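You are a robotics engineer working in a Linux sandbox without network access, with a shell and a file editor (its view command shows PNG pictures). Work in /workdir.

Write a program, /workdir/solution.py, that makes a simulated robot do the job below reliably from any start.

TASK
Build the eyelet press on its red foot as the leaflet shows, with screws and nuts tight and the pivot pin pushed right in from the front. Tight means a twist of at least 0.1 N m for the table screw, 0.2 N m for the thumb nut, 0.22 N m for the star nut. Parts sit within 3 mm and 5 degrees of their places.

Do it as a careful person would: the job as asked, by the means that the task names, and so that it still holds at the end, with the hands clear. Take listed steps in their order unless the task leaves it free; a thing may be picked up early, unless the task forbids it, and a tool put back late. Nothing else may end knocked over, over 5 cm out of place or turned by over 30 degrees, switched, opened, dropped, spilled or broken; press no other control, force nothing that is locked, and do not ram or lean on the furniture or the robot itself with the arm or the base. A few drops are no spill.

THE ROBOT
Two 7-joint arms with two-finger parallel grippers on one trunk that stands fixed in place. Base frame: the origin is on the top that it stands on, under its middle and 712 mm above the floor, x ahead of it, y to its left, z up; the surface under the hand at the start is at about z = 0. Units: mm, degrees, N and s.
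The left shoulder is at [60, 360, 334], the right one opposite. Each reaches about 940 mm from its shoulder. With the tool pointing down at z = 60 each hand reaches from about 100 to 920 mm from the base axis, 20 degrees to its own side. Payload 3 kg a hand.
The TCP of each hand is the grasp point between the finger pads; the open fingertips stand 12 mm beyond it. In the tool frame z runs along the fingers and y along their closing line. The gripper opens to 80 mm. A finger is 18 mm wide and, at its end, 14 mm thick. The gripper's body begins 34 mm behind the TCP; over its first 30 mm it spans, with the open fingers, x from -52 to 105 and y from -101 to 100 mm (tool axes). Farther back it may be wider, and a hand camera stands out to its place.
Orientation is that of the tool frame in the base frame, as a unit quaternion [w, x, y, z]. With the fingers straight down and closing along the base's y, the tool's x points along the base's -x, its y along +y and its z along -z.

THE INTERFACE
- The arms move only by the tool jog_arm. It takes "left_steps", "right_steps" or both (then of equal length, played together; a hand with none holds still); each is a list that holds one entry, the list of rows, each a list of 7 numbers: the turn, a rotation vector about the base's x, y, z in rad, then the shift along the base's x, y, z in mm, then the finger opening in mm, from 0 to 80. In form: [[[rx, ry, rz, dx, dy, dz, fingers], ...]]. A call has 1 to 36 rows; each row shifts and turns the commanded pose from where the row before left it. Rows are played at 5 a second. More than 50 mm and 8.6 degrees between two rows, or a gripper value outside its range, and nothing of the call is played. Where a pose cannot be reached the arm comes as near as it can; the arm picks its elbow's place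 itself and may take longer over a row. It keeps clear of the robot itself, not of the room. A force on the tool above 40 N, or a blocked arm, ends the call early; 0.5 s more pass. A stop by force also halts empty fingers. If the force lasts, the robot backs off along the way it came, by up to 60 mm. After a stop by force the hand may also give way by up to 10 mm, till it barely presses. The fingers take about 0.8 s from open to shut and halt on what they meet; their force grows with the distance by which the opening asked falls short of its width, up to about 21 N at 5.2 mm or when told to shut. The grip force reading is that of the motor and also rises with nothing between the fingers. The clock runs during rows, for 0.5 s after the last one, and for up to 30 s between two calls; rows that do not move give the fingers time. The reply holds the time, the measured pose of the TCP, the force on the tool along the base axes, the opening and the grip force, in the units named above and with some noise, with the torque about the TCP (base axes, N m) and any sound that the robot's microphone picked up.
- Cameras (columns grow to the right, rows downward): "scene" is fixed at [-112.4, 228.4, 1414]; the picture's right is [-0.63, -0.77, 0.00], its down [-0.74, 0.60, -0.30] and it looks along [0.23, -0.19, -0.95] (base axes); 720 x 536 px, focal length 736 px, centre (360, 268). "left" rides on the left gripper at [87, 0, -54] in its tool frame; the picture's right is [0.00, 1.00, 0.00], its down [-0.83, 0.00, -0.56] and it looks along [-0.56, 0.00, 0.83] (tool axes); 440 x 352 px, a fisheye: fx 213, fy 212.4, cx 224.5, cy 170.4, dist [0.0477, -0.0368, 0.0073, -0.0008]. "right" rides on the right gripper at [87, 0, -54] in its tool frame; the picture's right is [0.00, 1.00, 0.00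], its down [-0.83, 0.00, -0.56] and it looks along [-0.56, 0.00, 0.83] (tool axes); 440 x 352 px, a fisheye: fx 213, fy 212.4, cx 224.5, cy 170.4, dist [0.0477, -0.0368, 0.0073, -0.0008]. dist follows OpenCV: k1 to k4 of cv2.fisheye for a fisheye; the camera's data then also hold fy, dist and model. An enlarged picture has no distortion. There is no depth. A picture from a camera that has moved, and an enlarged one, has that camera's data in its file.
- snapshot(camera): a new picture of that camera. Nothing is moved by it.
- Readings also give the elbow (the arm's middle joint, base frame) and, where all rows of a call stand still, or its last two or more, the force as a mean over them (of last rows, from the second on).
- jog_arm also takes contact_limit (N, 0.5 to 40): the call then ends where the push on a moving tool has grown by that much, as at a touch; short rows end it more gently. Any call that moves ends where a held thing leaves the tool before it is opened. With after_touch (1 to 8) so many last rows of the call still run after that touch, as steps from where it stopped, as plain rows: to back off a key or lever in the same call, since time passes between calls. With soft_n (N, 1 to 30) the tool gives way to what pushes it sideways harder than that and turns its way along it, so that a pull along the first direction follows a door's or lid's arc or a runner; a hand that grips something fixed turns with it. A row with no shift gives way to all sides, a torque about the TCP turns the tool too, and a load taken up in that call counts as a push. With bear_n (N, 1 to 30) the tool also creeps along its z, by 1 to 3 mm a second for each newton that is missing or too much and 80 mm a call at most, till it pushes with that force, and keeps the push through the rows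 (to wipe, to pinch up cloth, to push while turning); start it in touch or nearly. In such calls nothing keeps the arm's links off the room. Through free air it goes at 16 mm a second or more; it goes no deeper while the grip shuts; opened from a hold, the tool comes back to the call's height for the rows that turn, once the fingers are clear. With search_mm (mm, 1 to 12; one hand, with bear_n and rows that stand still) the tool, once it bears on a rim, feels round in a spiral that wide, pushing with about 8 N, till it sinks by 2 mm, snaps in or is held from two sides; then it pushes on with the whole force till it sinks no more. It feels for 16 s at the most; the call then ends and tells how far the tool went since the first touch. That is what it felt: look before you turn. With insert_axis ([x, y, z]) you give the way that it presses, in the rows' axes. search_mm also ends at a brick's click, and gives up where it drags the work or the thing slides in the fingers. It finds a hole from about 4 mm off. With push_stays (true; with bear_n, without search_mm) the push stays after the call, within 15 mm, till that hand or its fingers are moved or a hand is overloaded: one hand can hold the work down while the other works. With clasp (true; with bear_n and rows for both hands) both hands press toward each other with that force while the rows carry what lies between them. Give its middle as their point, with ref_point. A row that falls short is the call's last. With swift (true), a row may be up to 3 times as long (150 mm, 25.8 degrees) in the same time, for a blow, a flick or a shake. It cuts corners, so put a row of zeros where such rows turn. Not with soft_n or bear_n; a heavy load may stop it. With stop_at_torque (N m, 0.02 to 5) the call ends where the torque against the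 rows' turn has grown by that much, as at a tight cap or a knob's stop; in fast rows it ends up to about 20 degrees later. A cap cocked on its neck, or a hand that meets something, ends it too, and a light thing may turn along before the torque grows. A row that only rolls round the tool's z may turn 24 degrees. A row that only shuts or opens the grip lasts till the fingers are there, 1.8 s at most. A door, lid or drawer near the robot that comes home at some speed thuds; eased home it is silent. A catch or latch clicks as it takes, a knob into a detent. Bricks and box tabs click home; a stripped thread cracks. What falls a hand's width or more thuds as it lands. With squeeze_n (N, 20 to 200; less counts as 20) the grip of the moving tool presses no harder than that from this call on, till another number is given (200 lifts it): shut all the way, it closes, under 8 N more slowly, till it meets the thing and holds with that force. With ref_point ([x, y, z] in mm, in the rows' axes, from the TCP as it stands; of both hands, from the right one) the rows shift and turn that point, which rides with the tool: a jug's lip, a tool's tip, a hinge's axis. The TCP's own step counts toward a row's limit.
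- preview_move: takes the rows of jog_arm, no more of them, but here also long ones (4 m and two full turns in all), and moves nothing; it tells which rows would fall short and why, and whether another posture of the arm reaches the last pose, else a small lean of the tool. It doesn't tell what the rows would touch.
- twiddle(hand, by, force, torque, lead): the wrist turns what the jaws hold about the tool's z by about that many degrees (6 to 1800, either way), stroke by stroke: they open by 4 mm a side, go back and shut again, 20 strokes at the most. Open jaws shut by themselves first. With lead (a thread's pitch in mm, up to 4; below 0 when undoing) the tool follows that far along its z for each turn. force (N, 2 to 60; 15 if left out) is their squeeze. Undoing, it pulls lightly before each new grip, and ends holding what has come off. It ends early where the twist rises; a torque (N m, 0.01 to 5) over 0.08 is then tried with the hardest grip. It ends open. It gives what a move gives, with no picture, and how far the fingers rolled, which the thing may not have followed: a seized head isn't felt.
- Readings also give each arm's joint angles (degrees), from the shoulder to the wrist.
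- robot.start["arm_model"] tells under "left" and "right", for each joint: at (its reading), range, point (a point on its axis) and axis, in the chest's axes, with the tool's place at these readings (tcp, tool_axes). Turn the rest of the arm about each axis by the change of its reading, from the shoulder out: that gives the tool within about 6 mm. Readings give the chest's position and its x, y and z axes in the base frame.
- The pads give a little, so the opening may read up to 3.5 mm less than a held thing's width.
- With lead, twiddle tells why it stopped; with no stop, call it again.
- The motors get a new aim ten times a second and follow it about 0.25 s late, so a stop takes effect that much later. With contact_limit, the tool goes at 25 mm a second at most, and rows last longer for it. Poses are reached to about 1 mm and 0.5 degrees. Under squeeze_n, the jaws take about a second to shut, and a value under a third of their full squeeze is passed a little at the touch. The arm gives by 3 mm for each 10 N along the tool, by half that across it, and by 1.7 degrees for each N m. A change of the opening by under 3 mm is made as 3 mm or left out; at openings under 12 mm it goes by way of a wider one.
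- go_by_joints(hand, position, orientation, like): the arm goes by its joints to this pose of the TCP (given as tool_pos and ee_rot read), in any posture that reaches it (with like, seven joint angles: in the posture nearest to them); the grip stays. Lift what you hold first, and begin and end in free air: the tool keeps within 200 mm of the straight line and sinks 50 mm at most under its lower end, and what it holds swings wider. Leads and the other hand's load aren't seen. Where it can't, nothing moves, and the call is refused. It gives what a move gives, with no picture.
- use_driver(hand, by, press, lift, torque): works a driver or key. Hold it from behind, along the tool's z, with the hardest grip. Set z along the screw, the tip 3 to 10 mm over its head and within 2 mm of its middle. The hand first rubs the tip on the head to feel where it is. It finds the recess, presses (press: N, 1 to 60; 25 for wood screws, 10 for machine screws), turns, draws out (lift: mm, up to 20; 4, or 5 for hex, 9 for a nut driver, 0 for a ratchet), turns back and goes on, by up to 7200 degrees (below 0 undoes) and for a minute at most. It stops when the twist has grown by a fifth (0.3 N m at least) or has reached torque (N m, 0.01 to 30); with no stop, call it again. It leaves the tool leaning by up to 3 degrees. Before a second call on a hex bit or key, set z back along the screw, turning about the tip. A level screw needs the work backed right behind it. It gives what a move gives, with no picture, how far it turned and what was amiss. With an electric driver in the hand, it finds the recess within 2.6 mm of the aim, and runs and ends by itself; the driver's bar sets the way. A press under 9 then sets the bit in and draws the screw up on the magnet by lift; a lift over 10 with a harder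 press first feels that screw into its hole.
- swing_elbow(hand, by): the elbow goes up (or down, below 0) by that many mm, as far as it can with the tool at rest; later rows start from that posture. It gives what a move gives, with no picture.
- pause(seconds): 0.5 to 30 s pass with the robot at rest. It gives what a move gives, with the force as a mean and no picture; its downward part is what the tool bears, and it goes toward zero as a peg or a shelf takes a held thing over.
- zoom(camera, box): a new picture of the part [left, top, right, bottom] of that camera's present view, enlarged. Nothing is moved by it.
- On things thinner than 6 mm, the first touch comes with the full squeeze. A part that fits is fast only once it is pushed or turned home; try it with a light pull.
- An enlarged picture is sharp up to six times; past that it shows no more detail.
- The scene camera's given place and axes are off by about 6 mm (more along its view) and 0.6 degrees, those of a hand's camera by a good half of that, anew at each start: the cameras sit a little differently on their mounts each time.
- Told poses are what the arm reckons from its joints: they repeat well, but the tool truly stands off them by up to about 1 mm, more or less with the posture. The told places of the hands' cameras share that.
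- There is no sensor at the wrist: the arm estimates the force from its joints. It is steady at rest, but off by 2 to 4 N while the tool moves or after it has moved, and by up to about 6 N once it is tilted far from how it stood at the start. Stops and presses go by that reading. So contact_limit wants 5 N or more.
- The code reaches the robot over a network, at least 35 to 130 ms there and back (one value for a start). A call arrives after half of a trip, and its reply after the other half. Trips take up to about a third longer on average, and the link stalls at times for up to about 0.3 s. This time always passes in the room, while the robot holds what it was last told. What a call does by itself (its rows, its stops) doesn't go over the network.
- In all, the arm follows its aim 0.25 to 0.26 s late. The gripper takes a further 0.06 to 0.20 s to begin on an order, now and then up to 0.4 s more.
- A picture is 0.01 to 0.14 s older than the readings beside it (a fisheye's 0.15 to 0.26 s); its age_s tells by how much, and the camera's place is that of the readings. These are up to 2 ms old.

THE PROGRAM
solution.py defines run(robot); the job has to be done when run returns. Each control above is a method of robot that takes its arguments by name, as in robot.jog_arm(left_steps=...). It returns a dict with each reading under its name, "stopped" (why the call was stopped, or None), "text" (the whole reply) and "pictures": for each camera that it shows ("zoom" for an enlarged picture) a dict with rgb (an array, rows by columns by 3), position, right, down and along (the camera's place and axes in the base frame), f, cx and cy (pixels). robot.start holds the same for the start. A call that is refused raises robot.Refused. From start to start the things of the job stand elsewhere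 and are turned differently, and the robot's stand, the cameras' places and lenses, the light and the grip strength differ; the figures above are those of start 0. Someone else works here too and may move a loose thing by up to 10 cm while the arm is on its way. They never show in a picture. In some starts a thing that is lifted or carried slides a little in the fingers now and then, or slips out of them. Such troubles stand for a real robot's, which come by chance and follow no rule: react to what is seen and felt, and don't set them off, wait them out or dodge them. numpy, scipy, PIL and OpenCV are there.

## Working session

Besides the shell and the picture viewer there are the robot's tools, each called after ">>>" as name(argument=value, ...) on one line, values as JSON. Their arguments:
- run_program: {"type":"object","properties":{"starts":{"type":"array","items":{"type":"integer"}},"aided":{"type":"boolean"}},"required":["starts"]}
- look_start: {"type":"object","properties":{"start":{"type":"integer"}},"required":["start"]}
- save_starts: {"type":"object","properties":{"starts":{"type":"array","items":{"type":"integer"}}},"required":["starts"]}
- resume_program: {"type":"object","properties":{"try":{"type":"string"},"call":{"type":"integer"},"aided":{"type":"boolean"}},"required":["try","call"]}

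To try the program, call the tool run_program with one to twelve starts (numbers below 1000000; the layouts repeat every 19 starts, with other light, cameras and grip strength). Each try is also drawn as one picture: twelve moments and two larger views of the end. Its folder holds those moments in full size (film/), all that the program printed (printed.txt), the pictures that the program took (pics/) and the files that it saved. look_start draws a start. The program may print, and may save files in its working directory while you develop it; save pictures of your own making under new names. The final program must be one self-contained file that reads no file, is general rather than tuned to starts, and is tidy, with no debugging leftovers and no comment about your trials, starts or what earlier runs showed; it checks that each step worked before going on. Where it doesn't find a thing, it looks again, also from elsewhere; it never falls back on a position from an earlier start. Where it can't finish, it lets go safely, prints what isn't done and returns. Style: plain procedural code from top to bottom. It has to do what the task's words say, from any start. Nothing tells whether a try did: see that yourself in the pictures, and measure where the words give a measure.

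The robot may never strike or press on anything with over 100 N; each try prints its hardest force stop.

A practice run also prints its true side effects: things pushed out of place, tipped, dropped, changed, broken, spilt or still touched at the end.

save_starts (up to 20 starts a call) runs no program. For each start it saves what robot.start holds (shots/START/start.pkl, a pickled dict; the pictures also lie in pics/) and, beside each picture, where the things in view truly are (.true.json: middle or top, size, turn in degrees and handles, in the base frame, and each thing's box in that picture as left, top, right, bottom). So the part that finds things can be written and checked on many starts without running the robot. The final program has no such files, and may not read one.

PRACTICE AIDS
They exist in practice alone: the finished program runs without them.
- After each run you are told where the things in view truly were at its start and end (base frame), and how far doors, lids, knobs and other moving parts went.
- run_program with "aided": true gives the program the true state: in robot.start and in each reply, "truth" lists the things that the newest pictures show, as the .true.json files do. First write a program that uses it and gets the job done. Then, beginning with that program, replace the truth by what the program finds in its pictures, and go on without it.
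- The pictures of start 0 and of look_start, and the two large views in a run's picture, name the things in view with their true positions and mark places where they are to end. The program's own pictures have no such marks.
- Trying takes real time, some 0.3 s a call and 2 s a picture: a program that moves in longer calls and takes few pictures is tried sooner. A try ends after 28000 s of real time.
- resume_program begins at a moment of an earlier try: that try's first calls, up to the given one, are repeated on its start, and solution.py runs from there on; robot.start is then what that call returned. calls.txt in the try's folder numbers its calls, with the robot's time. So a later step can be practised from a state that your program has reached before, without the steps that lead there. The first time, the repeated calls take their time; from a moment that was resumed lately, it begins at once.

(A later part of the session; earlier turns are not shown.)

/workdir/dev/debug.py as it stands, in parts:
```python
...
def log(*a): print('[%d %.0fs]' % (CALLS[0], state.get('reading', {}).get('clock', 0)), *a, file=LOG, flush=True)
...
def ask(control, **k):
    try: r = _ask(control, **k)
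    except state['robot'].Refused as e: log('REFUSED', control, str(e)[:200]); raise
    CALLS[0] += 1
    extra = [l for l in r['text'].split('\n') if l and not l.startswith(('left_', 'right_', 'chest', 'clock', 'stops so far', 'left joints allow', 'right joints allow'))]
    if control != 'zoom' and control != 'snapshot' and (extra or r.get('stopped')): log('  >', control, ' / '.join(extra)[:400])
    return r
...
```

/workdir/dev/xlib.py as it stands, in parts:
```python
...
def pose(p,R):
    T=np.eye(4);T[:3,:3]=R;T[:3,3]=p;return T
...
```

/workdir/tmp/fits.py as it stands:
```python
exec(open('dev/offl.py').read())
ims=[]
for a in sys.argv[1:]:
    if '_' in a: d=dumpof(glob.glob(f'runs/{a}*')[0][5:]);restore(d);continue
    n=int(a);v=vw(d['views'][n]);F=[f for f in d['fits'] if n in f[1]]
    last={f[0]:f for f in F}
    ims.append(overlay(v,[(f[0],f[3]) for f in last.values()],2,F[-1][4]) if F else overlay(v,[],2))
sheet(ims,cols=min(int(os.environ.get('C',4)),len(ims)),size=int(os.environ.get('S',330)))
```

>>> run_program(starts=[73,76,66,83])

```text
start 73: the program ran to its end; ended at 3605 s after 2961 calls; force stops 1, the hardest at 62 N; side effects: none; picture: runs/041_start73/film.png
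truly, at the start (base frame, mm): press table middle [323.0, 282.0, 4.0], turned 124.0 degrees; eyelet anvil middle [428.0, 77.0, 17.0], turned 112.0 degrees; edge guide middle [224.0, 393.0, 9.0], turned -141.0 degrees; spacer tube middle [239.0, 264.0, 30.0], turned 70.0 degrees; press arm middle [465.0, 346.0, 39.0], turned 13.0 degrees; return spring middle [211.0, 324.0, 13.0], turned -15.0 degrees; press ram middle [412.0, -221.0, 52.0], turned -87.0 degrees; press lever middle [307.0, -88.0, 16.0], turned 121.0 degrees; pivot pin middle [316.0, -224.0, 20.0], turned -87.0 degrees; table screw middle [404.0, -76.0, 19.0], turned -87.0 degrees; table screw middle [406.0, -119.0, 19.0], turned -87.0 degrees; thumb nut middle [265.0, 11.0, 8.0], turned -84.0 degrees; star nut middle [159.0, -151.0, 8.0], turned -98.0 degrees; desk fan vanes middle [414.0, 543.0, 265.0], turned to 0.0 degrees (shut 0.0, open 180.0); leaflet middle [573.0, 9.0, 133.0], turned -85.0 degrees; desk fan middle [455.0, 551.0, 200.0], turned -80.0 degrees
truly, at the end (base frame, mm): press table middle [334.0, 165.0, 24.0], turned -90.0 degrees; eyelet anvil middle [334.0, 165.0, 25.0], turned -114.0 degrees; edge guide middle [334.0, 106.0, 29.0], turned -90.0 degrees; spacer tube middle [334.0, 48.0, 50.0], turned -90.0 degrees; press arm middle [334.0, 107.0, 118.0], turned -90.0 degrees; clamp collar middle [334.0, 47.0, 107.0], turned -174.0 degrees; return spring middle [330.0, 164.0, 111.0], turned 137.0 degrees; press ram middle [511.0, -277.0, 9.0], turned 161.0 degrees; press lever middle [307.0, -88.0, 16.0], turned 121.0 degrees; pivot pin middle [317.0, -224.0, 20.0], turned -86.0 degrees; table screw middle [334.0, 193.0, 21.0], turned -85.0 degrees; table screw middle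 [334.0, 137.0, 21.0], turned 130.0 degrees; thumb nut middle [334.0, 102.0, 38.0], turned -40.0 degrees; star nut middle [159.0, -151.0, 8.0], turned -98.0 degrees; desk fan vanes middle [414.0, 543.0, 265.0], turned to 0.0 degrees (shut 0.0, open 180.0)
truly, parts that move: desk fan vanes turns from 0 (shut) to 180 (open) degrees: 0 at the start, 0 to 0 on the way, 0 at the end; desk fan speed dial turns from 0 (shut) to 120 (open) degrees: 0 at the start, 0 to 0 on the way, 0 at the end
guide: the left hand fell short
guide: the spring is not where it was
collar: the left hand fell short
ram: the ram did not go home
ram: the ram did not go home
ram: the right arm was stopped on its way
spring: the spring is not to be found
spring: the spring is not where it was
spring: the spring is not where it was
spring: the spring is not to be found
spring: the spring is not to be found
spring: the spring is not to be found
spring: the spring is not to be found
spring: the spring is not to be found
spring: the spring is not to be found
not done: mount spring
not done: mount ram
not done: mount star
not done: run down star
not done: mount lever
not done: mount pin
END [16, 18, 19, 20, 21, 22]

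start 76: the program ran to its end; ended at 5461 s after 4316 calls; force stops 0; side effects: none; picture: runs/041_start76/film.png
truly, at the start (base frame, mm): press table middle [210.0, 265.0, 4.0], turned 10.0 degrees; eyelet anvil middle [362.0, -200.0, 17.0], turned 131.0 degrees; edge guide middle [218.0, 109.0, 9.0], turned 87.0 degrees; spacer tube middle [340.0, 147.0, 30.0], turned 178.0 degrees; press arm middle [91.0, 177.0, 39.0], turned 126.0 degrees; clamp collar middle [397.0, 121.0, 4.0], turned -113.0 degrees; return spring middle [450.0, 143.0, 13.0], turned 111.0 degrees; press ram middle [413.0, -403.0, 52.0], turned -84.0 degrees; press lever middle [306.0, -518.0, 11.0], turned 23.0 degrees; pivot pin middle [317.0, -410.0, 20.0], turned -84.0 degrees; table screw middle [399.0, -258.0, 19.0], turned -84.0 degrees; table screw middle [403.0, -301.0, 19.0], turned -84.0 degrees; thumb nut middle [187.0, -267.0, 8.0], turned -87.0 degrees; star nut middle [186.0, -352.0, 8.0], turned -65.0 degrees; desk fan plug middle [685.0, 130.0, 160.0], turned -90.0 degrees; desk fan vanes middle [414.0, 344.0, 265.0], turned to 0.0 degrees (shut 0.0, open 180.0)
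truly, at the end (base frame, mm): press table middle [334.0, -35.0, 24.0], turned 90.0 degrees; eyelet anvil middle [334.0, -35.0, 25.0], turned 131.0 degrees; edge guide middle [334.0, -93.0, 29.0], turned -90.0 degrees; spacer tube middle [334.0, -152.0, 50.0], turned -1.0 degrees; press arm middle [336.0, -94.0, 119.0], turned -92.0 degrees; clamp collar middle [334.0, -153.0, 106.0], turned -36.0 degrees; return spring middle [338.0, -35.0, 115.0], turned 95.0 degrees; press ram middle [338.0, -35.0, 94.0], turned -17.0 degrees; press lever middle [337.0, -26.0, 145.0], turned -90.0 degrees; pivot pin middle [335.0, -85.0, 145.0], turned -91.0 degrees; table screw middle [334.0, -7.0, 21.0], turned -112.0 degrees; table screw middle [334.0, -63.0, 21.0], turned 117.0 degrees; thumb nut middle [334.0, -98.0, 38.0], turned 103.0 degrees; star nut middle [334.0, -152.0, 118.0], turned -13.0 degrees; desk fan vanes middle [414.0, 344.0, 265.0], turned to -0.0 degrees (shut 0.0, open 180.0)
truly, parts that move: desk fan vanes turns from 0 (shut) to 180 (open) degrees: 0 at the start, 0 to 0 on the way, -0 at the end; desk fan speed dial turns from 0 (shut) to 120 (open) degrees: 0 at the start, 0 to 0 on the way, 0 at the end
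thumb: the left hand was stopped: stopped in row 11 (left hand): the held thing left the tool; the commanded pose is now the measured one
thumb: the thumb did not stay where it was put
star: the fingers missed the star
star: the star did not go down its thread
star: the star did not go down its thread
star: the star did not go down its thread
star: the star did not go down its thread
star: the star did not go down its thread
END []

start 66: the program ran to its end; ended at 3087 s after 2472 calls; force stops 2, the hardest at 89 N; side effects: none; picture: runs/041_start66/film.png
truly, at the start (base frame, mm): press table middle [288.0, 127.0, 4.0], turned 21.0 degrees; eyelet anvil middle [140.0, -246.0, 17.0], turned 98.0 degrees; edge guide middle [175.0, 153.0, 9.0], turned -6.0 degrees; spacer tube middle [177.0, 234.0, 30.0], turned 12.0 degrees; press arm middle [503.0, 208.0, 39.0], turned 7.0 degrees; clamp collar middle [269.0, 357.0, 4.0], turned 65.0 degrees; return spring middle [116.0, 155.0, 13.0], turned 40.0 degrees; press ram middle [413.0, -321.0, 52.0], turned -81.0 degrees; press lever middle [308.0, -458.0, 11.0], turned -1.0 degrees; pivot pin middle [318.0, -334.0, 20.0], turned -81.0 degrees; table screw middle [390.0, -178.0, 19.0], turned -81.0 degrees; table screw middle [397.0, -221.0, 19.0], turned -81.0 degrees; thumb nut middle [159.0, -183.0, 8.0], turned 108.0 degrees; star nut middle [181.0, -307.0, 8.0], turned -74.0 degrees; desk fan plug middle [685.0, 180.0, 160.0], turned -90.0 degrees; desk fan vanes middle [414.0, 394.0, 265.0], turned to 0.0 degrees (shut 0.0, open 180.0)
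truly, at the end (base frame, mm): press table middle [334.0, 15.0, 24.0], turned -90.0 degrees; eyelet anvil middle [334.0, 15.0, 25.0], turned -168.0 degrees; edge guide middle [334.0, -43.0, 29.0], turned -90.0 degrees; spacer tube middle [334.0, -102.0, 50.0], turned 91.0 degrees; press arm middle [334.0, -43.0, 118.0], turned -90.0 degrees; clamp collar middle [269.0, 357.0, 4.0], turned 65.0 degrees; return spring middle [116.0, 155.0, 13.0], turned 40.0 degrees; press ram middle [413.0, -321.0, 52.0], turned -81.0 degrees; press lever middle [308.0, -458.0, 11.0], turned -1.0 degrees; pivot pin middle [318.0, -334.0, 20.0], turned -81.0 degrees; table screw middle [334.0, 43.0, 21.0], turned 111.0 degrees; table screw middle [334.0, -13.0, 21.0], turned 105.0 degrees; thumb nut middle [334.0, -48.0, 38.0], turned -58.0 degrees; star nut middle [181.0, -307.0, 8.0], turned -74.0 degrees; desk fan vanes middle [413.0, 392.0, 265.0], turned to -0.3 degrees (shut 0.0, open 180.0)
truly, parts that move: desk fan vanes turns from 0 (shut) to 180 (open) degrees: 0 at the start, -0.3 to 0.4 on the way, -0.3 at the end; desk fan speed dial turns from 0 (shut) to 120 (open) degrees: 0 at the start, 0 to 0 on the way, 0 at the end
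anvil: the left hand fell short
arm: the hand met something while lining up
spring: the spring is not where it was
spring: the spring is not where it was
spring: the spring is not where it was
spring: the spring is not to be found
spring: the spring is not to be found
spring: the spring is not to be found
spring: the spring is not to be found
spring: the spring is not to be found
spring: the spring is not to be found
not done: mount spring
not done: mount collar
not done: mount ram
not done: mount star
not done: run down star
not done: mount lever
not done: mount pin
END [16, 17, 18, 19, 20, 21, 22]

start 83: the program ran to its end; ended at 2521 s after 2092 calls; force stops 0; side effects: none; picture: runs/041_start83/film.png
truly, at the start (base frame, mm): press table middle [306.0, 123.0, 4.0], turned -97.0 degrees; eyelet anvil middle [437.0, -103.0, 17.0], turned 62.0 degrees; edge guide middle [462.0, 155.0, 9.0], turned -172.0 degrees; spacer tube middle [151.0, 104.0, 30.0], turned 9.0 degrees; press arm middle [385.0, 107.0, 39.0], turned 101.0 degrees; clamp collar middle [217.0, 121.0, 4.0], turned -144.0 degrees; return spring middle [185.0, 238.0, 13.0], turned 52.0 degrees; press ram middle [422.0, -403.0, 52.0], turned -85.0 degrees; press lever middle [454.0, -466.0, 11.0], turned 8.0 degrees; pivot pin middle [326.0, -409.0, 20.0], turned -85.0 degrees; table screw middle [409.0, -259.0, 19.0], turned -85.0 degrees; table screw middle [413.0, -301.0, 19.0], turned -85.0 degrees; thumb nut middle [109.0, -228.0, 8.0], turned -93.0 degrees; star nut middle [218.0, -350.0, 8.0], turned -94.0 degrees; desk fan vanes middle [414.0, 344.0, 265.0], turned to 0.0 degrees (shut 0.0, open 180.0); desk fan plug middle [685.0, 130.0, 160.0], turned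 -90.0 degrees
truly, at the end (base frame, mm): press table middle [335.0, -35.0, 24.0], turned -90.0 degrees; eyelet anvil middle [78.0, -488.0, 17.0], turned -158.0 degrees; edge guide middle [462.0, 155.0, 9.0], turned -172.0 degrees; spacer tube middle [151.0, 104.0, 30.0], turned 9.0 degrees; press arm middle [440.0, 19.0, 39.0], turned 90.0 degrees; clamp collar middle [217.0, 121.0, 4.0], turned -144.0 degrees; return spring middle [185.0, 238.0, 13.0], turned 52.0 degrees; press ram middle [422.0, -403.0, 52.0], turned -85.0 degrees; press lever middle [454.0, -466.0, 11.0], turned 8.0 degrees; pivot pin middle [326.0, -409.0, 20.0], turned -85.0 degrees; table screw middle [334.0, -7.0, 21.0], turned -38.0 degrees; table screw middle [334.0, -63.0, 21.0], turned -59.0 degrees; thumb nut middle [109.0, -228.0, 8.0], turned -93.0 degrees; star nut middle [218.0, -350.0, 8.0], turned -94.0 degrees; desk fan vanes middle [414.0, 344.0, 265.0], turned to 0.0 degrees (shut 0.0, open 180.0)
truly, parts that move: desk fan vanes turns from 0 (shut) to 180 (open) degrees: 0 at the start, 0 to 0 on the way, 0 at the end; desk fan speed dial turns from 0 (shut) to 120 (open) degrees: 0 at the start, 0 to 0 on the way, 0 at the end
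screw1: the screw1 did not go home
anvil: the left hand was stopped: stopped in row 4 (left hand): the held thing left the tool; the commanded pose is now the measured one
anvil: the anvil is not where it was
anvil: the anvil is not to be found
anvil: the anvil is not to be found
anvil: the anvil is not to be found
anvil: the anvil is not to be found
anvil: the anvil is not to be found
anvil: the anvil is not to be found
anvil: the anvil is not to be found
not done: mount anvil
not done: mount guide
not done: mount thumb
not done: run down thumb
not done: mount tube
not done: clear ground arm
not done: mount arm
not done: mount spring
not done: mount collar
not done: mount ram
not done: mount star
not done: run down star
not done: mount lever
not done: mount pin
END [9, 10, 11, 12, 13, 14, 15, 16, 17, 18, 19, 20, 21, 22]
```

```bash
cd /workdir; cat > f.sh <<'P'
#!/bin/bash
# usage: f.sh RUN_startN regex before after [width]
grep -n -B${3:-3} -A${4:-0} -m${M:-99} -E "$2" /workdir/runs/$1/log.txt | sed -E 's/\[\[0 \([^]]*\)\]( \[[^]]*\])*\]/<goals>/; s/ +/ /g; s/\[ /[/g; s/ cpu 0\.[0-9]$//; s/; the commanded pose.*//; s/the force on the tool changed by as much as was asked/contact/; s/<function [^>]*>//g; s/-0\.0?([] )])/0\1/g; s/ 0\.0?([] )])/ 0\1/g' | cut -c1-${5:-220}
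P
chmod +x f.sh; tail -qn1 runs/041_start*/log.txt; ./f.sh 041_start66 "TROUBLE mount (anvil|arm)" 9 3 260
```

```text
[2472 3087s] real 3202 cpu 381
[2961 3605s] real 4581 cpu 949
[4313 5461s] real 6650 cpu 355
[2092 2521s] real 2949 cpu 273
797-[762 1123s] > go_by_joints head pan, tilt: [-5.3, 64.7]
798-[763 1125s] > go_by_joints head pan, tilt: [-5.3, 64.7]
799-[764 1129s] > go_by_joints head pan, tilt: [-5.3, 64.7]
800-[765 1130s] > jog_arm head pan, tilt: [-5.3, 64.7]
801-[766 1130s] fit anvil [179] d [0.71 0.33 -0.01] [0 0 -0.01] score 0.71 sight 1.00
802-[767 1136s] > jog_arm head pan, tilt: [-5.3, 64.7]
803-[768 1139s] > jog_arm left hand out of reach, approached as far as the arm can: row 10 (row 10: the arm would meet the robot's body; short by 5.0 mm and 0 degrees) / head pan, tilt: [-5.3, 64.7]
804-[769 1140s] > jog_arm head pan, tilt: [-5.3, 64.7]
805-[769 1140s] take anvil <left tilt -15 cost 22 28 wait 30 at (139.2 -246.0 35.7 | -119.8 -15.0 0) top [175. -211. 181.]> RAISED Blocked('the left hand fell short')
806:[769 1140s] TROUBLE mount anvil the left hand fell short
807-[769 1140s] MARK trouble
808-[770 1141s] > jog_arm head pan, tilt: [-5.3, 64.7]
809-[771 1144s] > jog_arm head pan, tilt: [-5.3, 64.7]
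--
1561-[1440 2180s] > jog_arm head pan, tilt: [-5.3, 64.7]
1562-[1441 2182s] > go_by_joints head pan, tilt: [-5.3, 64.7]
1563-[1442 2184s] > go_by_joints head pan, tilt: [-5.3, 64.7]
1564-[1443 2185s] > jog_arm head pan, tilt: [-5.3, 64.7]
1565-[1444 2185s] fit arm [301] d [-0.12 0.34 -0.01] [0. 0 0.13] score 0.55 sight 1.00
1566-[1445 2191s] > jog_arm head pan, tilt: [-5.3, 64.7]
1567-[1446 2191s] fit arm [302] d [0.19 -0.39 0 ] [0. 0 0.03] score 0.46 sight 1.00
1568-[1447 2193s] > jog_arm head pan, tilt: [-5.3, 64.7] / stopped in row 2 (right hand): contact
1569-[1447 2193s] take arm <right tilt 0 cost 14 15 wait 30 at (493.6 207.3 70.0 | -173.0 0 0) top [560. 207. 195.]> RAISED Trouble('the hand met something while lining up')
1570:[1447 2193s] TROUBLE mount arm the hand met something while lining up
1571-[1447 2193s] MARK trouble
1572-[1448 2198s] > jog_arm head pan, tilt: [-5.3, 64.7]
1573-[1449 2201s] > go_by_joints head pan, tilt: [-5.3, 64.7]
```

```bash
cd /workdir && for s in 66 73 76 83; do echo == $s; grep -n "  > " runs/041_start$s/log.txt | grep -v "changed by as much" | sed -E 's/; the commanded pose.*//' | cut -c1-250 | head -14; done
```

```text
== 66
1:[4 2s]   > jog_arm head pan, tilt: [-5.3, 64.7]
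2:[5 5s]   > jog_arm head pan, tilt: [-5.3, 64.7]
3:[6 7s]   > go_by_joints head pan, tilt: [-5.3, 64.7]
4:[23 11s]   > go_by_joints head pan, tilt: [-5.3, 64.7]
5:[24 12s]   > jog_arm head pan, tilt: [-5.3, 64.7]
6:[38 16s]   > go_by_joints head pan, tilt: [-5.3, 64.7]
7:[39 17s]   > jog_arm head pan, tilt: [-5.3, 64.7]
8:[54 21s]   > go_by_joints head pan, tilt: [-5.3, 64.7]
9:[55 22s]   > go_by_joints head pan, tilt: [-5.3, 64.7]
10:[56 23s]   > jog_arm head pan, tilt: [-5.3, 64.7]
11:[71 26s]   > go_by_joints head pan, tilt: [-5.3, 64.7]
12:[72 27s]   > jog_arm head pan, tilt: [-5.3, 64.7]
13:[87 31s]   > go_by_joints head pan, tilt: [-5.3, 64.7]
17:[88 40s]   > go_by_joints head pan, tilt: [-5.3, 64.7]
== 73
96:[261 359s]   > jog_arm stopped in row 12 (left hand): the force on the tool passed its limit at 62 N (the readings are from after the stop)
253:[789 1226s]   > jog_arm left hand out of reach, approached as far as the arm can: row 8 (row 8: the arm would meet the robot's body; short by 4.0 mm and 0.0 degrees)
254:[790 1226s]   > jog_arm left hand out of reach, approached as far as the arm can: row 1 (row 1: the arm would meet the robot's body; short by 4.0 mm and 0.0 degrees)
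631:[1744 2653s]   > jog_arm left hand out of reach, approached as far as the arm can: row 3 (row 3: the arm would meet the robot's body; short by 4.0 mm and 0.0 degrees)
632:[1745 2654s]   > jog_arm left hand out of reach, approached as far as the arm can: row 1 (row 1: the arm would meet the robot's body; short by 4.0 mm and 0.0 degrees)
636:[1746 2654s]   > jog_arm left hand out of reach, approached as far as the arm can: row 1 (row 1: the arm would meet the robot's body; short by 3.0 mm and 0.0 degrees)
722:[1974 2919s]   > go_by_joints heard: thud / stopped (right hand): the held thing left the tool
== 76
271:[837 1258s]   > jog_arm stopped in row 11 (left hand): the held thing left the tool
475:[1546 2216s]   > jog_arm the left wrist leant on something, up to 5 N
628:[2027 2928s]   > jog_arm stopped in row 3 (left hand): the torque grew by the amount asked
631:[2032 2935s]   > jog_arm stopped in row 5 (left hand): the torque grew by the amount asked
635:[2042 2946s]   > jog_arm stopped in row 4 (left hand): the torque grew by the amount asked
639:[2048 2955s]   > jog_arm stopped in row 11 (left hand): the torque grew by the amount asked
646:[2064 2980s]   > jog_arm stopped in row 11 (left hand): the torque grew by the amount asked
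653:[2083 3006s]   > jog_arm stopped in row 6 (left hand): the torque grew by the amount asked
657:[2088 3012s]   > jog_arm stopped in row 6 (left hand): the torque grew by the amount asked
661:[2094 3019s]   > jog_arm stopped in row 6 (left hand): the torque grew by the amount asked
665:[2100 3027s]   > jog_arm stopped in row 5 (left hand): the torque grew by the amount asked
672:[2118 3051s]   > jog_arm stopped in row 6 (left hand): the torque grew by the amount asked
676:[2128 3064s]   > jog_arm stopped in row 7 (left hand): the torque grew by the amount asked
680:[2136 3073s]   > jog_arm stopped in row 6 (left hand): the torque grew by the amount asked
== 83
305:[914 1360s]   > jog_arm stopped in row 4 (left hand): the held thing left the tool
```

```bash
cd /workdir && sed -i "s/'stops so far', /'stops so far', 'head pan', /" dev/debug.py && sed -i -E '/> [a-z_]+ head pan, tilt: \[[^]]*\]$/d; s/( \/ )?head pan, tilt: \[[^]]*\]( \/ )?//' runs/041_start66/log.txt; grep -n "  > " runs/041_start66/log.txt | grep -v "changed by as much" | sed -E 's/; the commanded pose.*//' | cut -c1-250; ./f.sh 041_start66 "passed its limit" 7 4; echo; ./f.sh 041_start73 "passed its limit" 12 8
```

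```text
172:[569 831s]   > jog_arm stopped in row 11 (left hand): the force on the tool passed its limit at 89 N (the readings are from after the stop)
230:[768 1139s]   > jog_arm left hand out of reach, approached as far as the arm can: row 10 (row 10: the arm would meet the robot's body; short by 5.0 mm and 0.0 degrees)
403:[1354 2042s]   > jog_arm stopped in row 5 (right hand): the torque grew by the amount asked
407:[1361 2050s]   > jog_arm stopped in row 5 (right hand): the torque grew by the amount asked
414:[1378 2072s]   > jog_arm stopped in row 6 (right hand): the torque grew by the amount asked
421:[1395 2095s]   > jog_arm stopped in row 7 (right hand): the torque grew by the amount asked
440:[1433 2165s]   > jog_arm stopped in row 16 (right hand): the force on the tool passed its limit at 40 N (the readings are from after the stop)
165-[539 787s] height 0.7 0.5
166-[548 800s] stroke 240 -0.06 -0.01 9.0
167-[550 804s] fit screw1 [130] hold d [0.03 0.02 -0.49] [0 0 0.] score 0.26 sight 0.24
168-[550 804s] height 0 -0.5
169-[559 817s] stroke 240 0.09 0.07 9.5
170-[561 820s] fit screw1 [131] hold d [-0.02 -0.01 -0.61] [0. 0 0] score 0.27 sight 0.24
171-[561 820s] height -0.7 -0.6
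172:[569 831s] > jog_arm stopped in row 11 (left hand): the force on the tool passed its limit at 89 N (the readings are from after the stop)
173-[570 833s] stroke 191 0.01 0.06 0.0
174-[572 836s] fit screw1 [132] hold d [0.03 0.03 -0.26] [0 0 0] score 0.27 sight 0.24
175-[572 836s] height -1.2 -0.3
176-[576 843s] MARK run_down screw1
--
433-[1421 2146s] bring right <goals> [(0.0 0 13.0 | 0 0.0 0)] 94.50 -> <right tilt -15 cost 1 0 wait 30 at (333.9 -101.0 80.7 | -179.8 -15.0 0) top [334. -101. 228.]>
434-[1424 2147s] fit tube [297] hold d [-0.01 -0.04 -0.05] [0.07 -0.15 -0.03] score 0.60 sight 0.78
435-[1424 2147s] fit tube [296, 297] hold d [0.11 -0.12 -0.01] [0.1 -0.02 -0.03] score 0.63 sight 0.90
436-[1425 2147s] fit foot [296, 297, 298] d [-0.8 -0.38 0.01] [0. 0 0.09] score 0.60 sight 0.86
437-[1431 2154s] aim right tube (0 0 0.0 | -90.0 0 0.0) [0 0 -1.] -> (333.1 -101.4 80.7 | 0.2 14.9 179.9)
438-[1432 2162s] > jog_arm stopped in row 33 (right hand): contact
439-[1432 2162s] stuck, left 43.7
440:[1433 2165s] > jog_arm stopped in row 16 (right hand): the force on the tool passed its limit at 40 N (the readings are from after the stop)
441-[1433 2165s] pushed, left 7.9
442-[1434 2166s] push_home right tube (333.1 -101.4 80.7 | 0.2 14.9 179.9) [0 0 -1.] -> True
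443-[1434 2166s] left 7.93690643355032
444-[1439 2176s] fit tube [299, 300] d [-0.47 -0.04 -0.35] [0.62 -0.23 0.56] score 0.69 sight 0.92

84-[231 306s] fit screw2 [114] hold d [-0.11 0.01 -3.04] [0 -0.15 0 ] score 0.35 sight 0.40
85-[231 306s] fit screw2 [114] hold d [0.06 0 0.01] [0 0 0] score 0.34 sight 0.39
86-[231 306s] fit screw2 [113, 114] hold d [0.09 -0.02 0 ] [0 0 0] score 0.38 sight 0.87
87-[232 306s] fit foot [113, 114, 115] d [0.46 -0.04 0.03] [0. 0 -0.11] score 0.69 sight 0.66
88-[238 313s] aim right screw2 (0.0 0 0 | 150.0 0 0.0) [0 0 -1.] -> (333.1 136.0 44.0 | -120.1 -0.2 -179.9)
89-[239 316s] > jog_arm stopped in row 10 (right hand): contact
90-[239 316s] push_home right screw2 (333.1 136.0 44.0 | -120.1 -0.2 -179.9) [0 0 -1.] -> True
91-[239 316s] left -0.19920163897495513
92-[244 325s] fit screw2 [116, 117] d [0.21 0.02 -0.17] [-0.02 0 0. ] score 0.45 sight 1.14
93-[244 325s] MARK mount screw2
94-[244 325s] <left tilt 0 cost 10 0 wait -45 at (332.8 136.7 41.0 | -30.0 0 0) top [399. 137. 166.]> 120
95-[254 349s] fit foot [118, 119] d [1.34 -0.09 0.01] [0. 0 -0.18] score 0.58 sight 0.44
96:[261 359s] > jog_arm stopped in row 12 (left hand): the force on the tool passed its limit at 62 N (the readings are from after the stop)
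97-[265 366s] stroke 120 0.04 0.02 9.7
98-[266 368s] height 5.7 5.7
99-[271 375s] stroke 120 -0.14 -0.21 9.5
100-[272 377s] height 5.3 5.3
101-[276 383s] stroke 120 -0.20 0.03 9.5
102-[277 385s] height 5.0 5.0
103-[281 391s] stroke 120 -0.19 -0.11 9.7
104-[283 394s] fit screw2 [120] hold d [-0.05 0.05 -0.22] [0 0 0] score 0.42 sight 0.48
```

```bash
cd /workdir && for f in runs/03[0-8]*/log.txt runs/02[5-9]*/log.txt; do grep -H -B1 -A1 "passed its limit" $f | sed -E 's/runs.//; s/.log.txt//; s/the force on the tool passed its limit//; s/\(the readings.*//; s/ +/ /g' | cut -c1-130; done | head -70; sed -n 255,266p runs/041_start73/calls.txt | cut -c1-260
```

```text
034_start6-[632 951s] > jog_arm stopped in row 14 (right hand): the force on the tool changed by as much as was asked; the command
034_start6:[633 968s] > jog_arm the right tool went since the first touch: [-0.4, 1.3, -0.7] / stopped in row 5 (right hand): at 7
034_start6-[633 968s] push_home right (334.0 -152.0 115.9 | 60.0 14.9 -180.0) [-0. -0. -1.] -> 0.51 cpu 0.0
036_start39-[473 484s] bring left <24> [(0.0 0.0 0.0 | 0.0 0.0 0.0)] 25.00 -> <left tilt -0 cost 10 0 wait -45 at (333.6 36.5 36.4
036_start39:[474 486s] > jog_arm stopped in row 4 (left hand): at 40 N 
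036_start39:[474 486s] TROUBLE mount screw2 the left hand was stopped: stopped in row 4 (left hand): at 40 N 
036_start39-[474 486s] MARK trouble
--
036_start39-[515 555s] > jog_arm stopped in row 3 (left hand): the force on the tool changed by as much as was asked; the commande
036_start39:[516 565s] > jog_arm the left tool went since the first touch: [5.6, -0.2, 0.1] / stopped in row 5 (left hand): at 41 
036_start39-[516 565s] pushed, left 3.8
036_start39-[517 566s] > jog_arm stopped in row 3 (left hand): the force on the tool changed by as much as was asked; the commande
036_start39:[518 572s] > jog_arm the left tool went since the first touch: [3.2, -2.0, 0.1] / stopped in row 5 (left hand): at 40 
036_start39-[518 572s] pushed, left 4.0
036_start39-[519 573s] > jog_arm stopped in row 3 (left hand): the force on the tool changed by as much as was asked; the commande
036_start39:[520 577s] > jog_arm the left tool went since the first touch: [3.0, -0.7, 0.0] / stopped in row 5 (left hand): at 45 
036_start39-[520 577s] pushed, left 3.8
036_start48-[261 356s] stroke 120 0.00 9.5 False
036_start48:[263 359s] > jog_arm stopped in row 6 (left hand): at 40 N 
036_start48-[264 361s] height 5.4
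036_start48:[266 364s] > jog_arm stopped in row 6 (left hand): at 40 N 
036_start48-[266 364s] stroke 88 0.14 9.5 True
036_start48-[269 368s] height 5.1
036_start48:[271 371s] > jog_arm stopped in row 6 (left hand): at 40 N 
036_start48-[271 371s] stroke 76 0.02 9.9 True
--
036_start48-[275 376s] height 4.7
036_start48:[277 378s] > jog_arm stopped in row 5 (left hand): at 40 N 
036_start48-[277 378s] stroke 61 0.13 9.5 True
036_start54-[494 671s] stroke 240 0.25 9.0 False
036_start54:[496 674s] > jog_arm stopped in row 7 (right hand): at 40 N 
036_start54-[497 679s] height 4.7
036_start54-[499 684s] stroke 240 0.15 9.5 False
036_start54:[500 685s] > jog_arm stopped in row 1 (right hand): at 57 N 
036_start54-[502 689s] height 4.0
255 350.7 s jog_arm
256 351.9 s jog_arm
257 353.0 s jog_arm
258 354.2 s jog_arm
259 355.4 s jog_arm
260 356.6 s jog_arm
261 359.4 s jog_arm
262 360.8 s jog_arm
263 361.8 s jog_arm
264 363.9 s jog_arm
265 365.7 s jog_arm
266 367.9 s jog_arm
```

```bash
cd /workdir && for s in 76 73 66; do echo == $s thumb; sed -n '/MARK mount thumb/,/MARK run_down thumb/p' runs/041_start$s/log.txt | grep "stroke\|height\|torque grew" | sed -E 's/^\[[^]]*\] +//; s/> jog_arm stopped in row ([0-9]+).*/STOP\1/; s/stroke //; s/height/h/' | tail -32 | tr '\n' ';'; echo; done; echo == star; sed -n '/MARK mount star/,/MARK run_down star/p' runs/041_start76/log.txt | grep "stroke\|height\|torque grew\|TROUBLE\|fit star.*hold\|tilt" | sed -E 's/^\[[^]]*\] +//; s/> jog_arm stopped in row ([0-9]+).*/S/; s/stroke //; s/height/h/; s/fit star (\[[0-9]*\]).*score/\1/; s/sight//' | head -130 | tr '\n' ';'
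```

```text
== 76 thumb
70 -0.02 0.01 24.8;h 1.3 0.7;40 0.15 0.12 24.7;h 1.2 0.6;40 -0.03 0.00 24.5;h 1.1 0.5;40 0.01 0.01 24.8;h 1.0 0.4;40 -0.09 -0.06 24.8;h 0.9 0.2;40 0.04 0.02 24.5;h 0.8 0.1;40 -0.04 -0.02 24.8;h 0.7 -0.0;40 -0.05 -0.03 24.8;h 0.5 -0.1;40 0.07 0.09 24.5;h 0.4 -0.4;40 0.02 0.04 24.8;h 0.3 -0.5;40 0.03 0.00 24.7;h 0.2 -0.6;40 0.01 -0.05 24.1;h 0.1 -0.7;40 0.34 0.15 24.1;h -0.0 -0.4;40 0.05 0.01 24.1;h -0.1 -0.6;40 0.14 -0.03 24.1;h -0.2 -0.5;40 0.06 -0.07 24.1;h -0.3 -0.4;
== 73 thumb
40 0.28 0.16 24.7;h -0.5 -1.0;40 0.12 0.07 24.7;h -0.6 -0.8;40 0.18 0.12 24.7;h -0.7 -1.1;40 0.18 0.17 24.7;h -0.8 -1.0;39 0.33 0.09 24.7;h -0.9 -1.0;40 0.29 0.03 24.7;h -1.0 -1.3;40 0.08 0.05 24.7;h -1.1 -0.8;40 0.29 0.11 24.7;h -1.3 -1.2;40 0.10 0.04 24.5;h -1.4 -1.0;40 0.13 0.08 24.5;h -1.5 -1.2;39 0.23 0.02 24.5;h -1.6 -1.2;40 0.30 0.06 24.5;h -1.7 -1.1;40 0.16 0.08 24.5;h -1.8 -1.0;40 0.17 0.09 24.3;h -1.9 -1.1;39 0.22 0.14 24.5;h -2.0 -1.1;40 0.38 0.13 24.3;h -2.1 -1.1;
== 66 thumb
40 -0.20 -0.17 24.5;h 0.8 -0.4;40 -0.21 -0.21 24.7;h 0.7 -0.6;40 -0.09 -0.06 24.7;h 0.5 -0.7;40 -0.12 -0.12 24.5;h 0.4 -0.4;41 -0.10 -0.13 24.8;h 0.3 -0.5;40 -0.08 -0.12 24.5;h 0.2 -0.7;40 -0.15 -0.23 24.1;h 0.1 -0.8;40 0.09 -0.11 24.5;h -0.0 -0.6;STOP5;21 -0.17 -0.09 24.1;h -0.1 -0.4;STOP5;20 -0.21 -0.07 24.1;h -0.1 -0.7;40 0.16 -0.02 24.7;h -0.2 -0.9;STOP6;25 -0.11 -0.11 24.1;h -0.3 -0.5;40 0.20 0.02 24.7;h -0.4 -0.6;STOP7;28 -0.02 -0.01 24.1;h -0.5 -0.8;
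== star
<left tilt 0 cost 6 0 wait -45 at (334.3 -150.8 130.0 | -30.2 0.0 0.0) top [ 334. -151.  195.]> 120;120 0.11 0.12 36.7;h 7.4 7.4;120 -0.03 0.01 36.6;h 7.0 7.0;120 -0.16 -0.10 36.6;h 6.6 6.6;120 -0.05 0.05 36.6;[538] 0.45  1.00;h 6.1 6.3;120 -0.02 -0.09 36.6;h 5.7 5.9;120 0.12 0.00 36.6;h 5.3 5.4;120 0.23 0.27 36.6;h 4.9 5.0;120 -0.02 0.02 36.6;[539] 0.45  1.00;h 4.5 4.7;120 -0.08 -0.02 36.7;h 4.0 4.3;120 0.03 0.02 36.7;h 3.6 3.9;120 0.07 0.06 36.6;h 3.2 3.5;120 0.05 0.04 36.6;[540] 0.62  1.00;h 2.8 3.3;120 0.19 0.16 36.6;h 2.4 2.9;120 0.11 0.13 36.6;h 2.0 2.4;120 -0.10 0.08 36.4;h 1.5 2.0;120 -0.09 -0.05 36.4;[541] 0.53  1.00;h 1.1 1.5;120 0.01 0.02 36.4;h 0.7 1.1;60 0.09 0.06 36.4;h 0.5 0.9;60 0.14 0.05 36.4;h 0.3 0.7;60 0.39 0.12 35.5;[542] 0.61  1.00;h 0.1 0.4;S;10 -0.22 0.09 35.5;h 0.0 0.4;S;13 0.17 0.09 35.5;[543] 0.49  1.00;h -0.0 0.5;S;13 -0.13 0.00 35.5;[544] 0.49  1.00;h -0.1 0.3;S;46 0.11 0.28 35.5;[545] 0.52  1.00;h -0.2 0.3;59 0.35 0.07 36.4;[546] 0.50  1.00;h -0.4 0.3;S;48 -0.08 0.04 35.5;[547] 0.55  1.00;h -0.6 0.3;59 0.22 -0.09 36.4;[548] 0.52  1.00;h -0.8 0.1;S;20 0.20 0.10 35.5;[549] 0.50  1.00;h -0.9 0.3;S;20 0.05 0.09 35.5;[550] 0.62  1.00;h -0.9 0.3;S;23 -0.20 -0.11 35.9;[551] 0.62  1.00;h -1.0 0.3;S;21 -0.07 -0.02 35.5;[552] 0.65  1.00;h -1.1 0.2;59 0.26 0.03 36.2;[553] 0.57  1.00;h -1.3 0.1;S;22 -0.11 -0.04 35.5;[554] 0.59  1.00;h -1.4 0.0;S;26 -0.17 -0.02 36.0;[555] 0.59  1.00;h -1.5 0.1;S;22 0.11 0.16 35.5;[556] 0.56  1.00;h -1.5 -0.0;S;25 0.09 0.07 35.9;[557] 0.62  1.00;h -1.6 0.3;S;24 -0.10 0.04 35.7;[558] 0.63  1.00;h -1.7 0.2;S;3 -0.07 0.20 36.4;[559] 0.65  1.00;h -1.8 0.3;S;36 -0.34 -0.01 36.4;[560] 0.65  1.00;h -1.9 0.4;S;7 -0.38 -0.07 36.6;[561] 0.62  1.00;h -1.9 0.3;S;24 0.02 -0.08 35.5;[562] 0.60  1.00;h -2.0 0.3;S;26 -0.06 0.13 35.5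;[563] 0.64  1.00;h -2.1 0.4;
```

```bash
cd /workdir && for r in 041_start76 041_start73 036_start48 038_start57 038_start62 038_start64; do echo == $r; sed -n '/push_home [a-z]* arm\|MARK held arm/,$p' runs/$r/log.txt | grep -v "hold d" | grep "fit arm\|MARK mount\|MARK run_down" | sed -E 's/^\[[^]]*\] +//; s/fit arm \[[^]]*\] +d \[[^]]*\] \[ *[^ ]+ +[^ ]+ +([^] ]+) *\].*/\1/; s/MARK (mount )?//' | head -50 | tr '\n' ' '; echo; done; M=2 ./f.sh 041_start73 "TROUBLE mount ram" 19 0 200
```

```text
== 041_start76
0.02 arm 0.53 -0.13 0.67 spring collar -0.05 -0.03 ram star run_down star -0.44 lever -0.12 pin 
== 041_start73
0. arm 0. -0.02 spring collar -0.06 -0.11 -0.02 -0.07 
== 036_start48
-0.11 arm 0.12 0.12 spring collar -0.24 ram star run_down star 0.13 lever -0.24 pin 
== 038_start57
-0.15 -0.4 -0.33 0. 0.15 arm collar 0.07 0.37 ram 0.79 0.33 pin 
== 038_start62
-0.01 arm 0. -0.04 spring 0.22 ram star 0.01 lever lever 0.71 0.75 pin 
== 038_start64
-0.3 0.16 -0.19 0.14 0.33 arm collar 0.21 0.17 star 0.03 lever 0.67 0.74 0.05 0.1 
658-[1801 2748s] fit ram [456] hold d [0.02 0.24 -0.01] [-0.1 0.01 0 ] score 0.45 sight 0.70
659-[1801 2748s] SLID ram (0.0 0.1 -0.7 | 0 1.2 -0.1)
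660-[1801 2748s] fit ram [455, 456] hold d [0.08 0.14 0 ] [-0.08 0.02 0 ] score 0.53 sight 0.70
661-[1802 2748s] fit arm [455, 456, 457] d [-0.04 0.06 -1.75] [-0.84 -0.14 -0.06] score 0.44 sight 1.57
662-[1810 2756s] fit ram [459] hold d [1.14 0.09 0.07] [-0.04 0.72 0 ] score 0.54 sight 0.70
663-[1810 2756s] fit ram [458, 459] hold d [0.03 0.12 0 ] [-0.07 0.02 0 ] score 0.53 sight 0.70
664-[1811 2756s] fit arm [458, 459, 460] d [0.18 0.43 -1.22] [-0.5 -0.11 -0.11] score 0.43 sight 1.64
665-[1817 2763s] aim right ram (0.0 0 0 | -30.0 0 0.0) [0 0 -1.] -> (332.9 166.4 138.5 | 59.9 1.4 180.0)
666-[1818 2765s] > jog_arm stopped in row 8 (right hand): contact
667-[1818 2765s] stuck, left 75.5
668-[1819 2769s] pushed, left 74.4
669-[1820 2770s] > jog_arm stopped in row 4 (right hand): contact
670-[1820 2770s] stuck, left 75.2
671-[1821 2774s] pushed, left 74.4
672-[1822 2775s] > jog_arm stopped in row 4 (right hand): contact
673-[1822 2775s] stuck, left 74.9
674-[1823 2779s] pushed, left 73.7
675-[1824 2780s] > jog_arm stopped in row 4 (right hand): contact
676-[1824 2780s] push_home right ram (332.9 166.4 138.5 | 59.9 1.4 180.0) [0 0 -1.] -> False
677:[1825 2781s] TROUBLE mount ram the ram did not go home
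--
683-[1833 2790s] fit ram [463] hold d [0.22 -0.11 -1.5 ] [0.04 0.14 0 ] score 0.42 sight 0.70
684-[1833 2790s] fit ram [463] hold d [0.03 -0.1 0 ] [0.05 0.01 0 ] score 0.38 sight 0.70
685-[1833 2790s] fit ram [462, 463] hold d [0.06 -0.19 0 ] [0.09 0 0. ] score 0.38 sight 0.70
686-[1834 2790s] fit arm [462, 463, 464] d [0.08 0.13 -1.33] [-0.59 -0.18 -0.02] score 0.43 sight 1.63
687-[1842 2798s] fit ram [466] hold d [0.39 0 -0.33] [0. 0.22 0 ] score 0.48 sight 0.70
688-[1842 2798s] fit ram [465, 466] hold d [0.07 -0.05 0 ] [0.02 0.01 0 ] score 0.51 sight 0.70
689-[1843 2798s] fit arm [465, 466, 467] d [0.18 0.24 -1.47] [-0.64 -0.15 -0.07] score 0.44 sight 1.63
690-[1849 2805s] aim right ram (0.0 0 0 | -30.0 0 0.0) [0 0 -1.] -> (332.9 166.3 138.2 | 59.9 1.5 179.7)
691-[1850 2808s] > jog_arm stopped in row 8 (right hand): contact
692-[1850 2808s] stuck, left 75.0
693-[1851 2811s] pushed, left 73.8
694-[1852 2813s] > jog_arm stopped in row 4 (right hand): contact
695-[1852 2813s] stuck, left 74.4
696-[1853 2816s] pushed, left 73.5
697-[1854 2818s] > jog_arm stopped in row 4 (right hand): contact
698-[1854 2818s] stuck, left 74.0
699-[1855 2822s] pushed, left 73.2
700-[1856 2823s] > jog_arm stopped in row 4 (right hand): contact
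701-[1856 2823s] push_home right ram (332.9 166.3 138.2 | 59.9 1.5 179.7) [0 0 -1.] -> False
702:[1857 2824s] TROUBLE mount ram the ram did not go home
```

```bash
cd /workdir && ./f.sh 041_start73 "MARK mount spring" 12 0 200; grep -n "fit arm" runs/041_start76/log.txt | grep -v hold | tail -8 | sed -E 's/ +/ /g' | cut -c1-150; grep "fit spring" runs/041_start73/log.txt | sed -n '/\[17[0-9][0-9] /p' | cut -c1-60 | head -3; C=4 S=420 python tmp/fits.py 041_start73 458 459 465 467
```

```text
605-[1695 2560s] fit spring [433] hold d [0.01 0.02 0 ] [-0.01 0.03 0 ] score 0.30 sight 0.32
606-[1696 2564s] bring right <24> [(0.0 0 0.0 | 0 0.0 0)] 25.00 -> <right tilt 0 cost 1 0 wait 30 at (333.0 165.5 123.7 | -105.0 0.1 0) top [333. 165. 209.]>
607-[1699 2566s] fit spring [435] hold d [-0.08 0.01 -0.24] [-0.01 -0.21 0 ] score 0.32 sight 0.32
608-[1699 2566s] fit spring [434, 435] hold d [-0.23 0.05 -0.01] [-0.01 0 0 ] score 0.38 sight 0.65
609-[1700 2566s] fit arm [434, 435, 436] d [0.04 -0.27 -2.34] [-1.11 0.05 0 ] score 0.37 sight 0.40
610-[1708 2573s] fit spring [438] hold d [0.04 0.03 0.15] [-0.01 0.1 0 ] score 0.35 sight 0.32
611-[1708 2573s] fit spring [437, 438] hold d [0.1 0.03 0 ] [-0.02 0 0 ] score 0.34 sight 0.63
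612-[1709 2573s] fit arm [437, 438, 439] d [0.2 0.03 -2.4 ] [-0.78 0.05 -0.02] score 0.43 sight 0.30
613-[1715 2580s] aim right spring (0.0 0 0 | -15.0 0 0.0) [0 0 -1.] -> (333.2 166.2 121.3 | 75.0 0.7 179.9)
614-[1716 2582s] push_home right spring (333.2 166.2 121.3 | 75.0 0.7 179.9) [0 0 -1.] -> True
615-[1716 2582s] left -1.192597576186003
616-[1721 2589s] fit spring [440, 441] d [0.51 1.23 -1.26] [-0.66 -0.15 0.02] score 0.26 sight 1.13
617:[1721 2589s] MARK mount spring
470:[1533 2188s] fit arm [401, 402] d [-0.31 -0.69 -3.18] [-2.31 -0.01 0.02] score 0.57 sight 2.00
485:[1559 2237s] fit arm [407, 408, 409] d [-1.04 -0.44 -2.01] [-0.87 0.56 0.53] score 0.38 sight 0.52
488:[1568 2244s] fit arm [410, 411, 412] d [ 0.06 -0.68 -2.22] [-0.83 -0.18 -0.13] score 0.39 sight 0.42
491:[1573 2247s] fit arm [413, 414, 415] d [-1.06 -0.23 -1.18] [-0.49 0.41 0.67] score 0.38 sight 0.47
525:[1644 2364s] fit arm [431, 432, 433] d [-0.48 0.39 -1.61] [-1. -0.14 -0.05] score 0.45 sight 1.20
528:[1653 2371s] fit arm [434, 435, 436] d [-0.6 0.41 -1.94] [-1.15 -0.13 -0.03] score 0.44 sight 1.19
1511:[4261 5351s] fit arm [1148, 1149, 1150] d [0.62 0.08 0.04] [-0.01 0.31 -0.44] score 0.36 sight 0.51
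1531:[4297 5435s] fit arm [1157, 1158, 1159] d [ 0.58 -0.33 0.18] [-0.03 -0.12 -0.12] score 0.00 sight 0.00
[1708 2573s]    fit spring [438] hold d [0.04 0.03 0.15] [-0
[1708 2573s]    fit spring [437, 438] hold d [0.1  0.03 0.  
[1721 2589s]    fit spring [440, 441]  d [ 0.51  1.23 -1.26]
```

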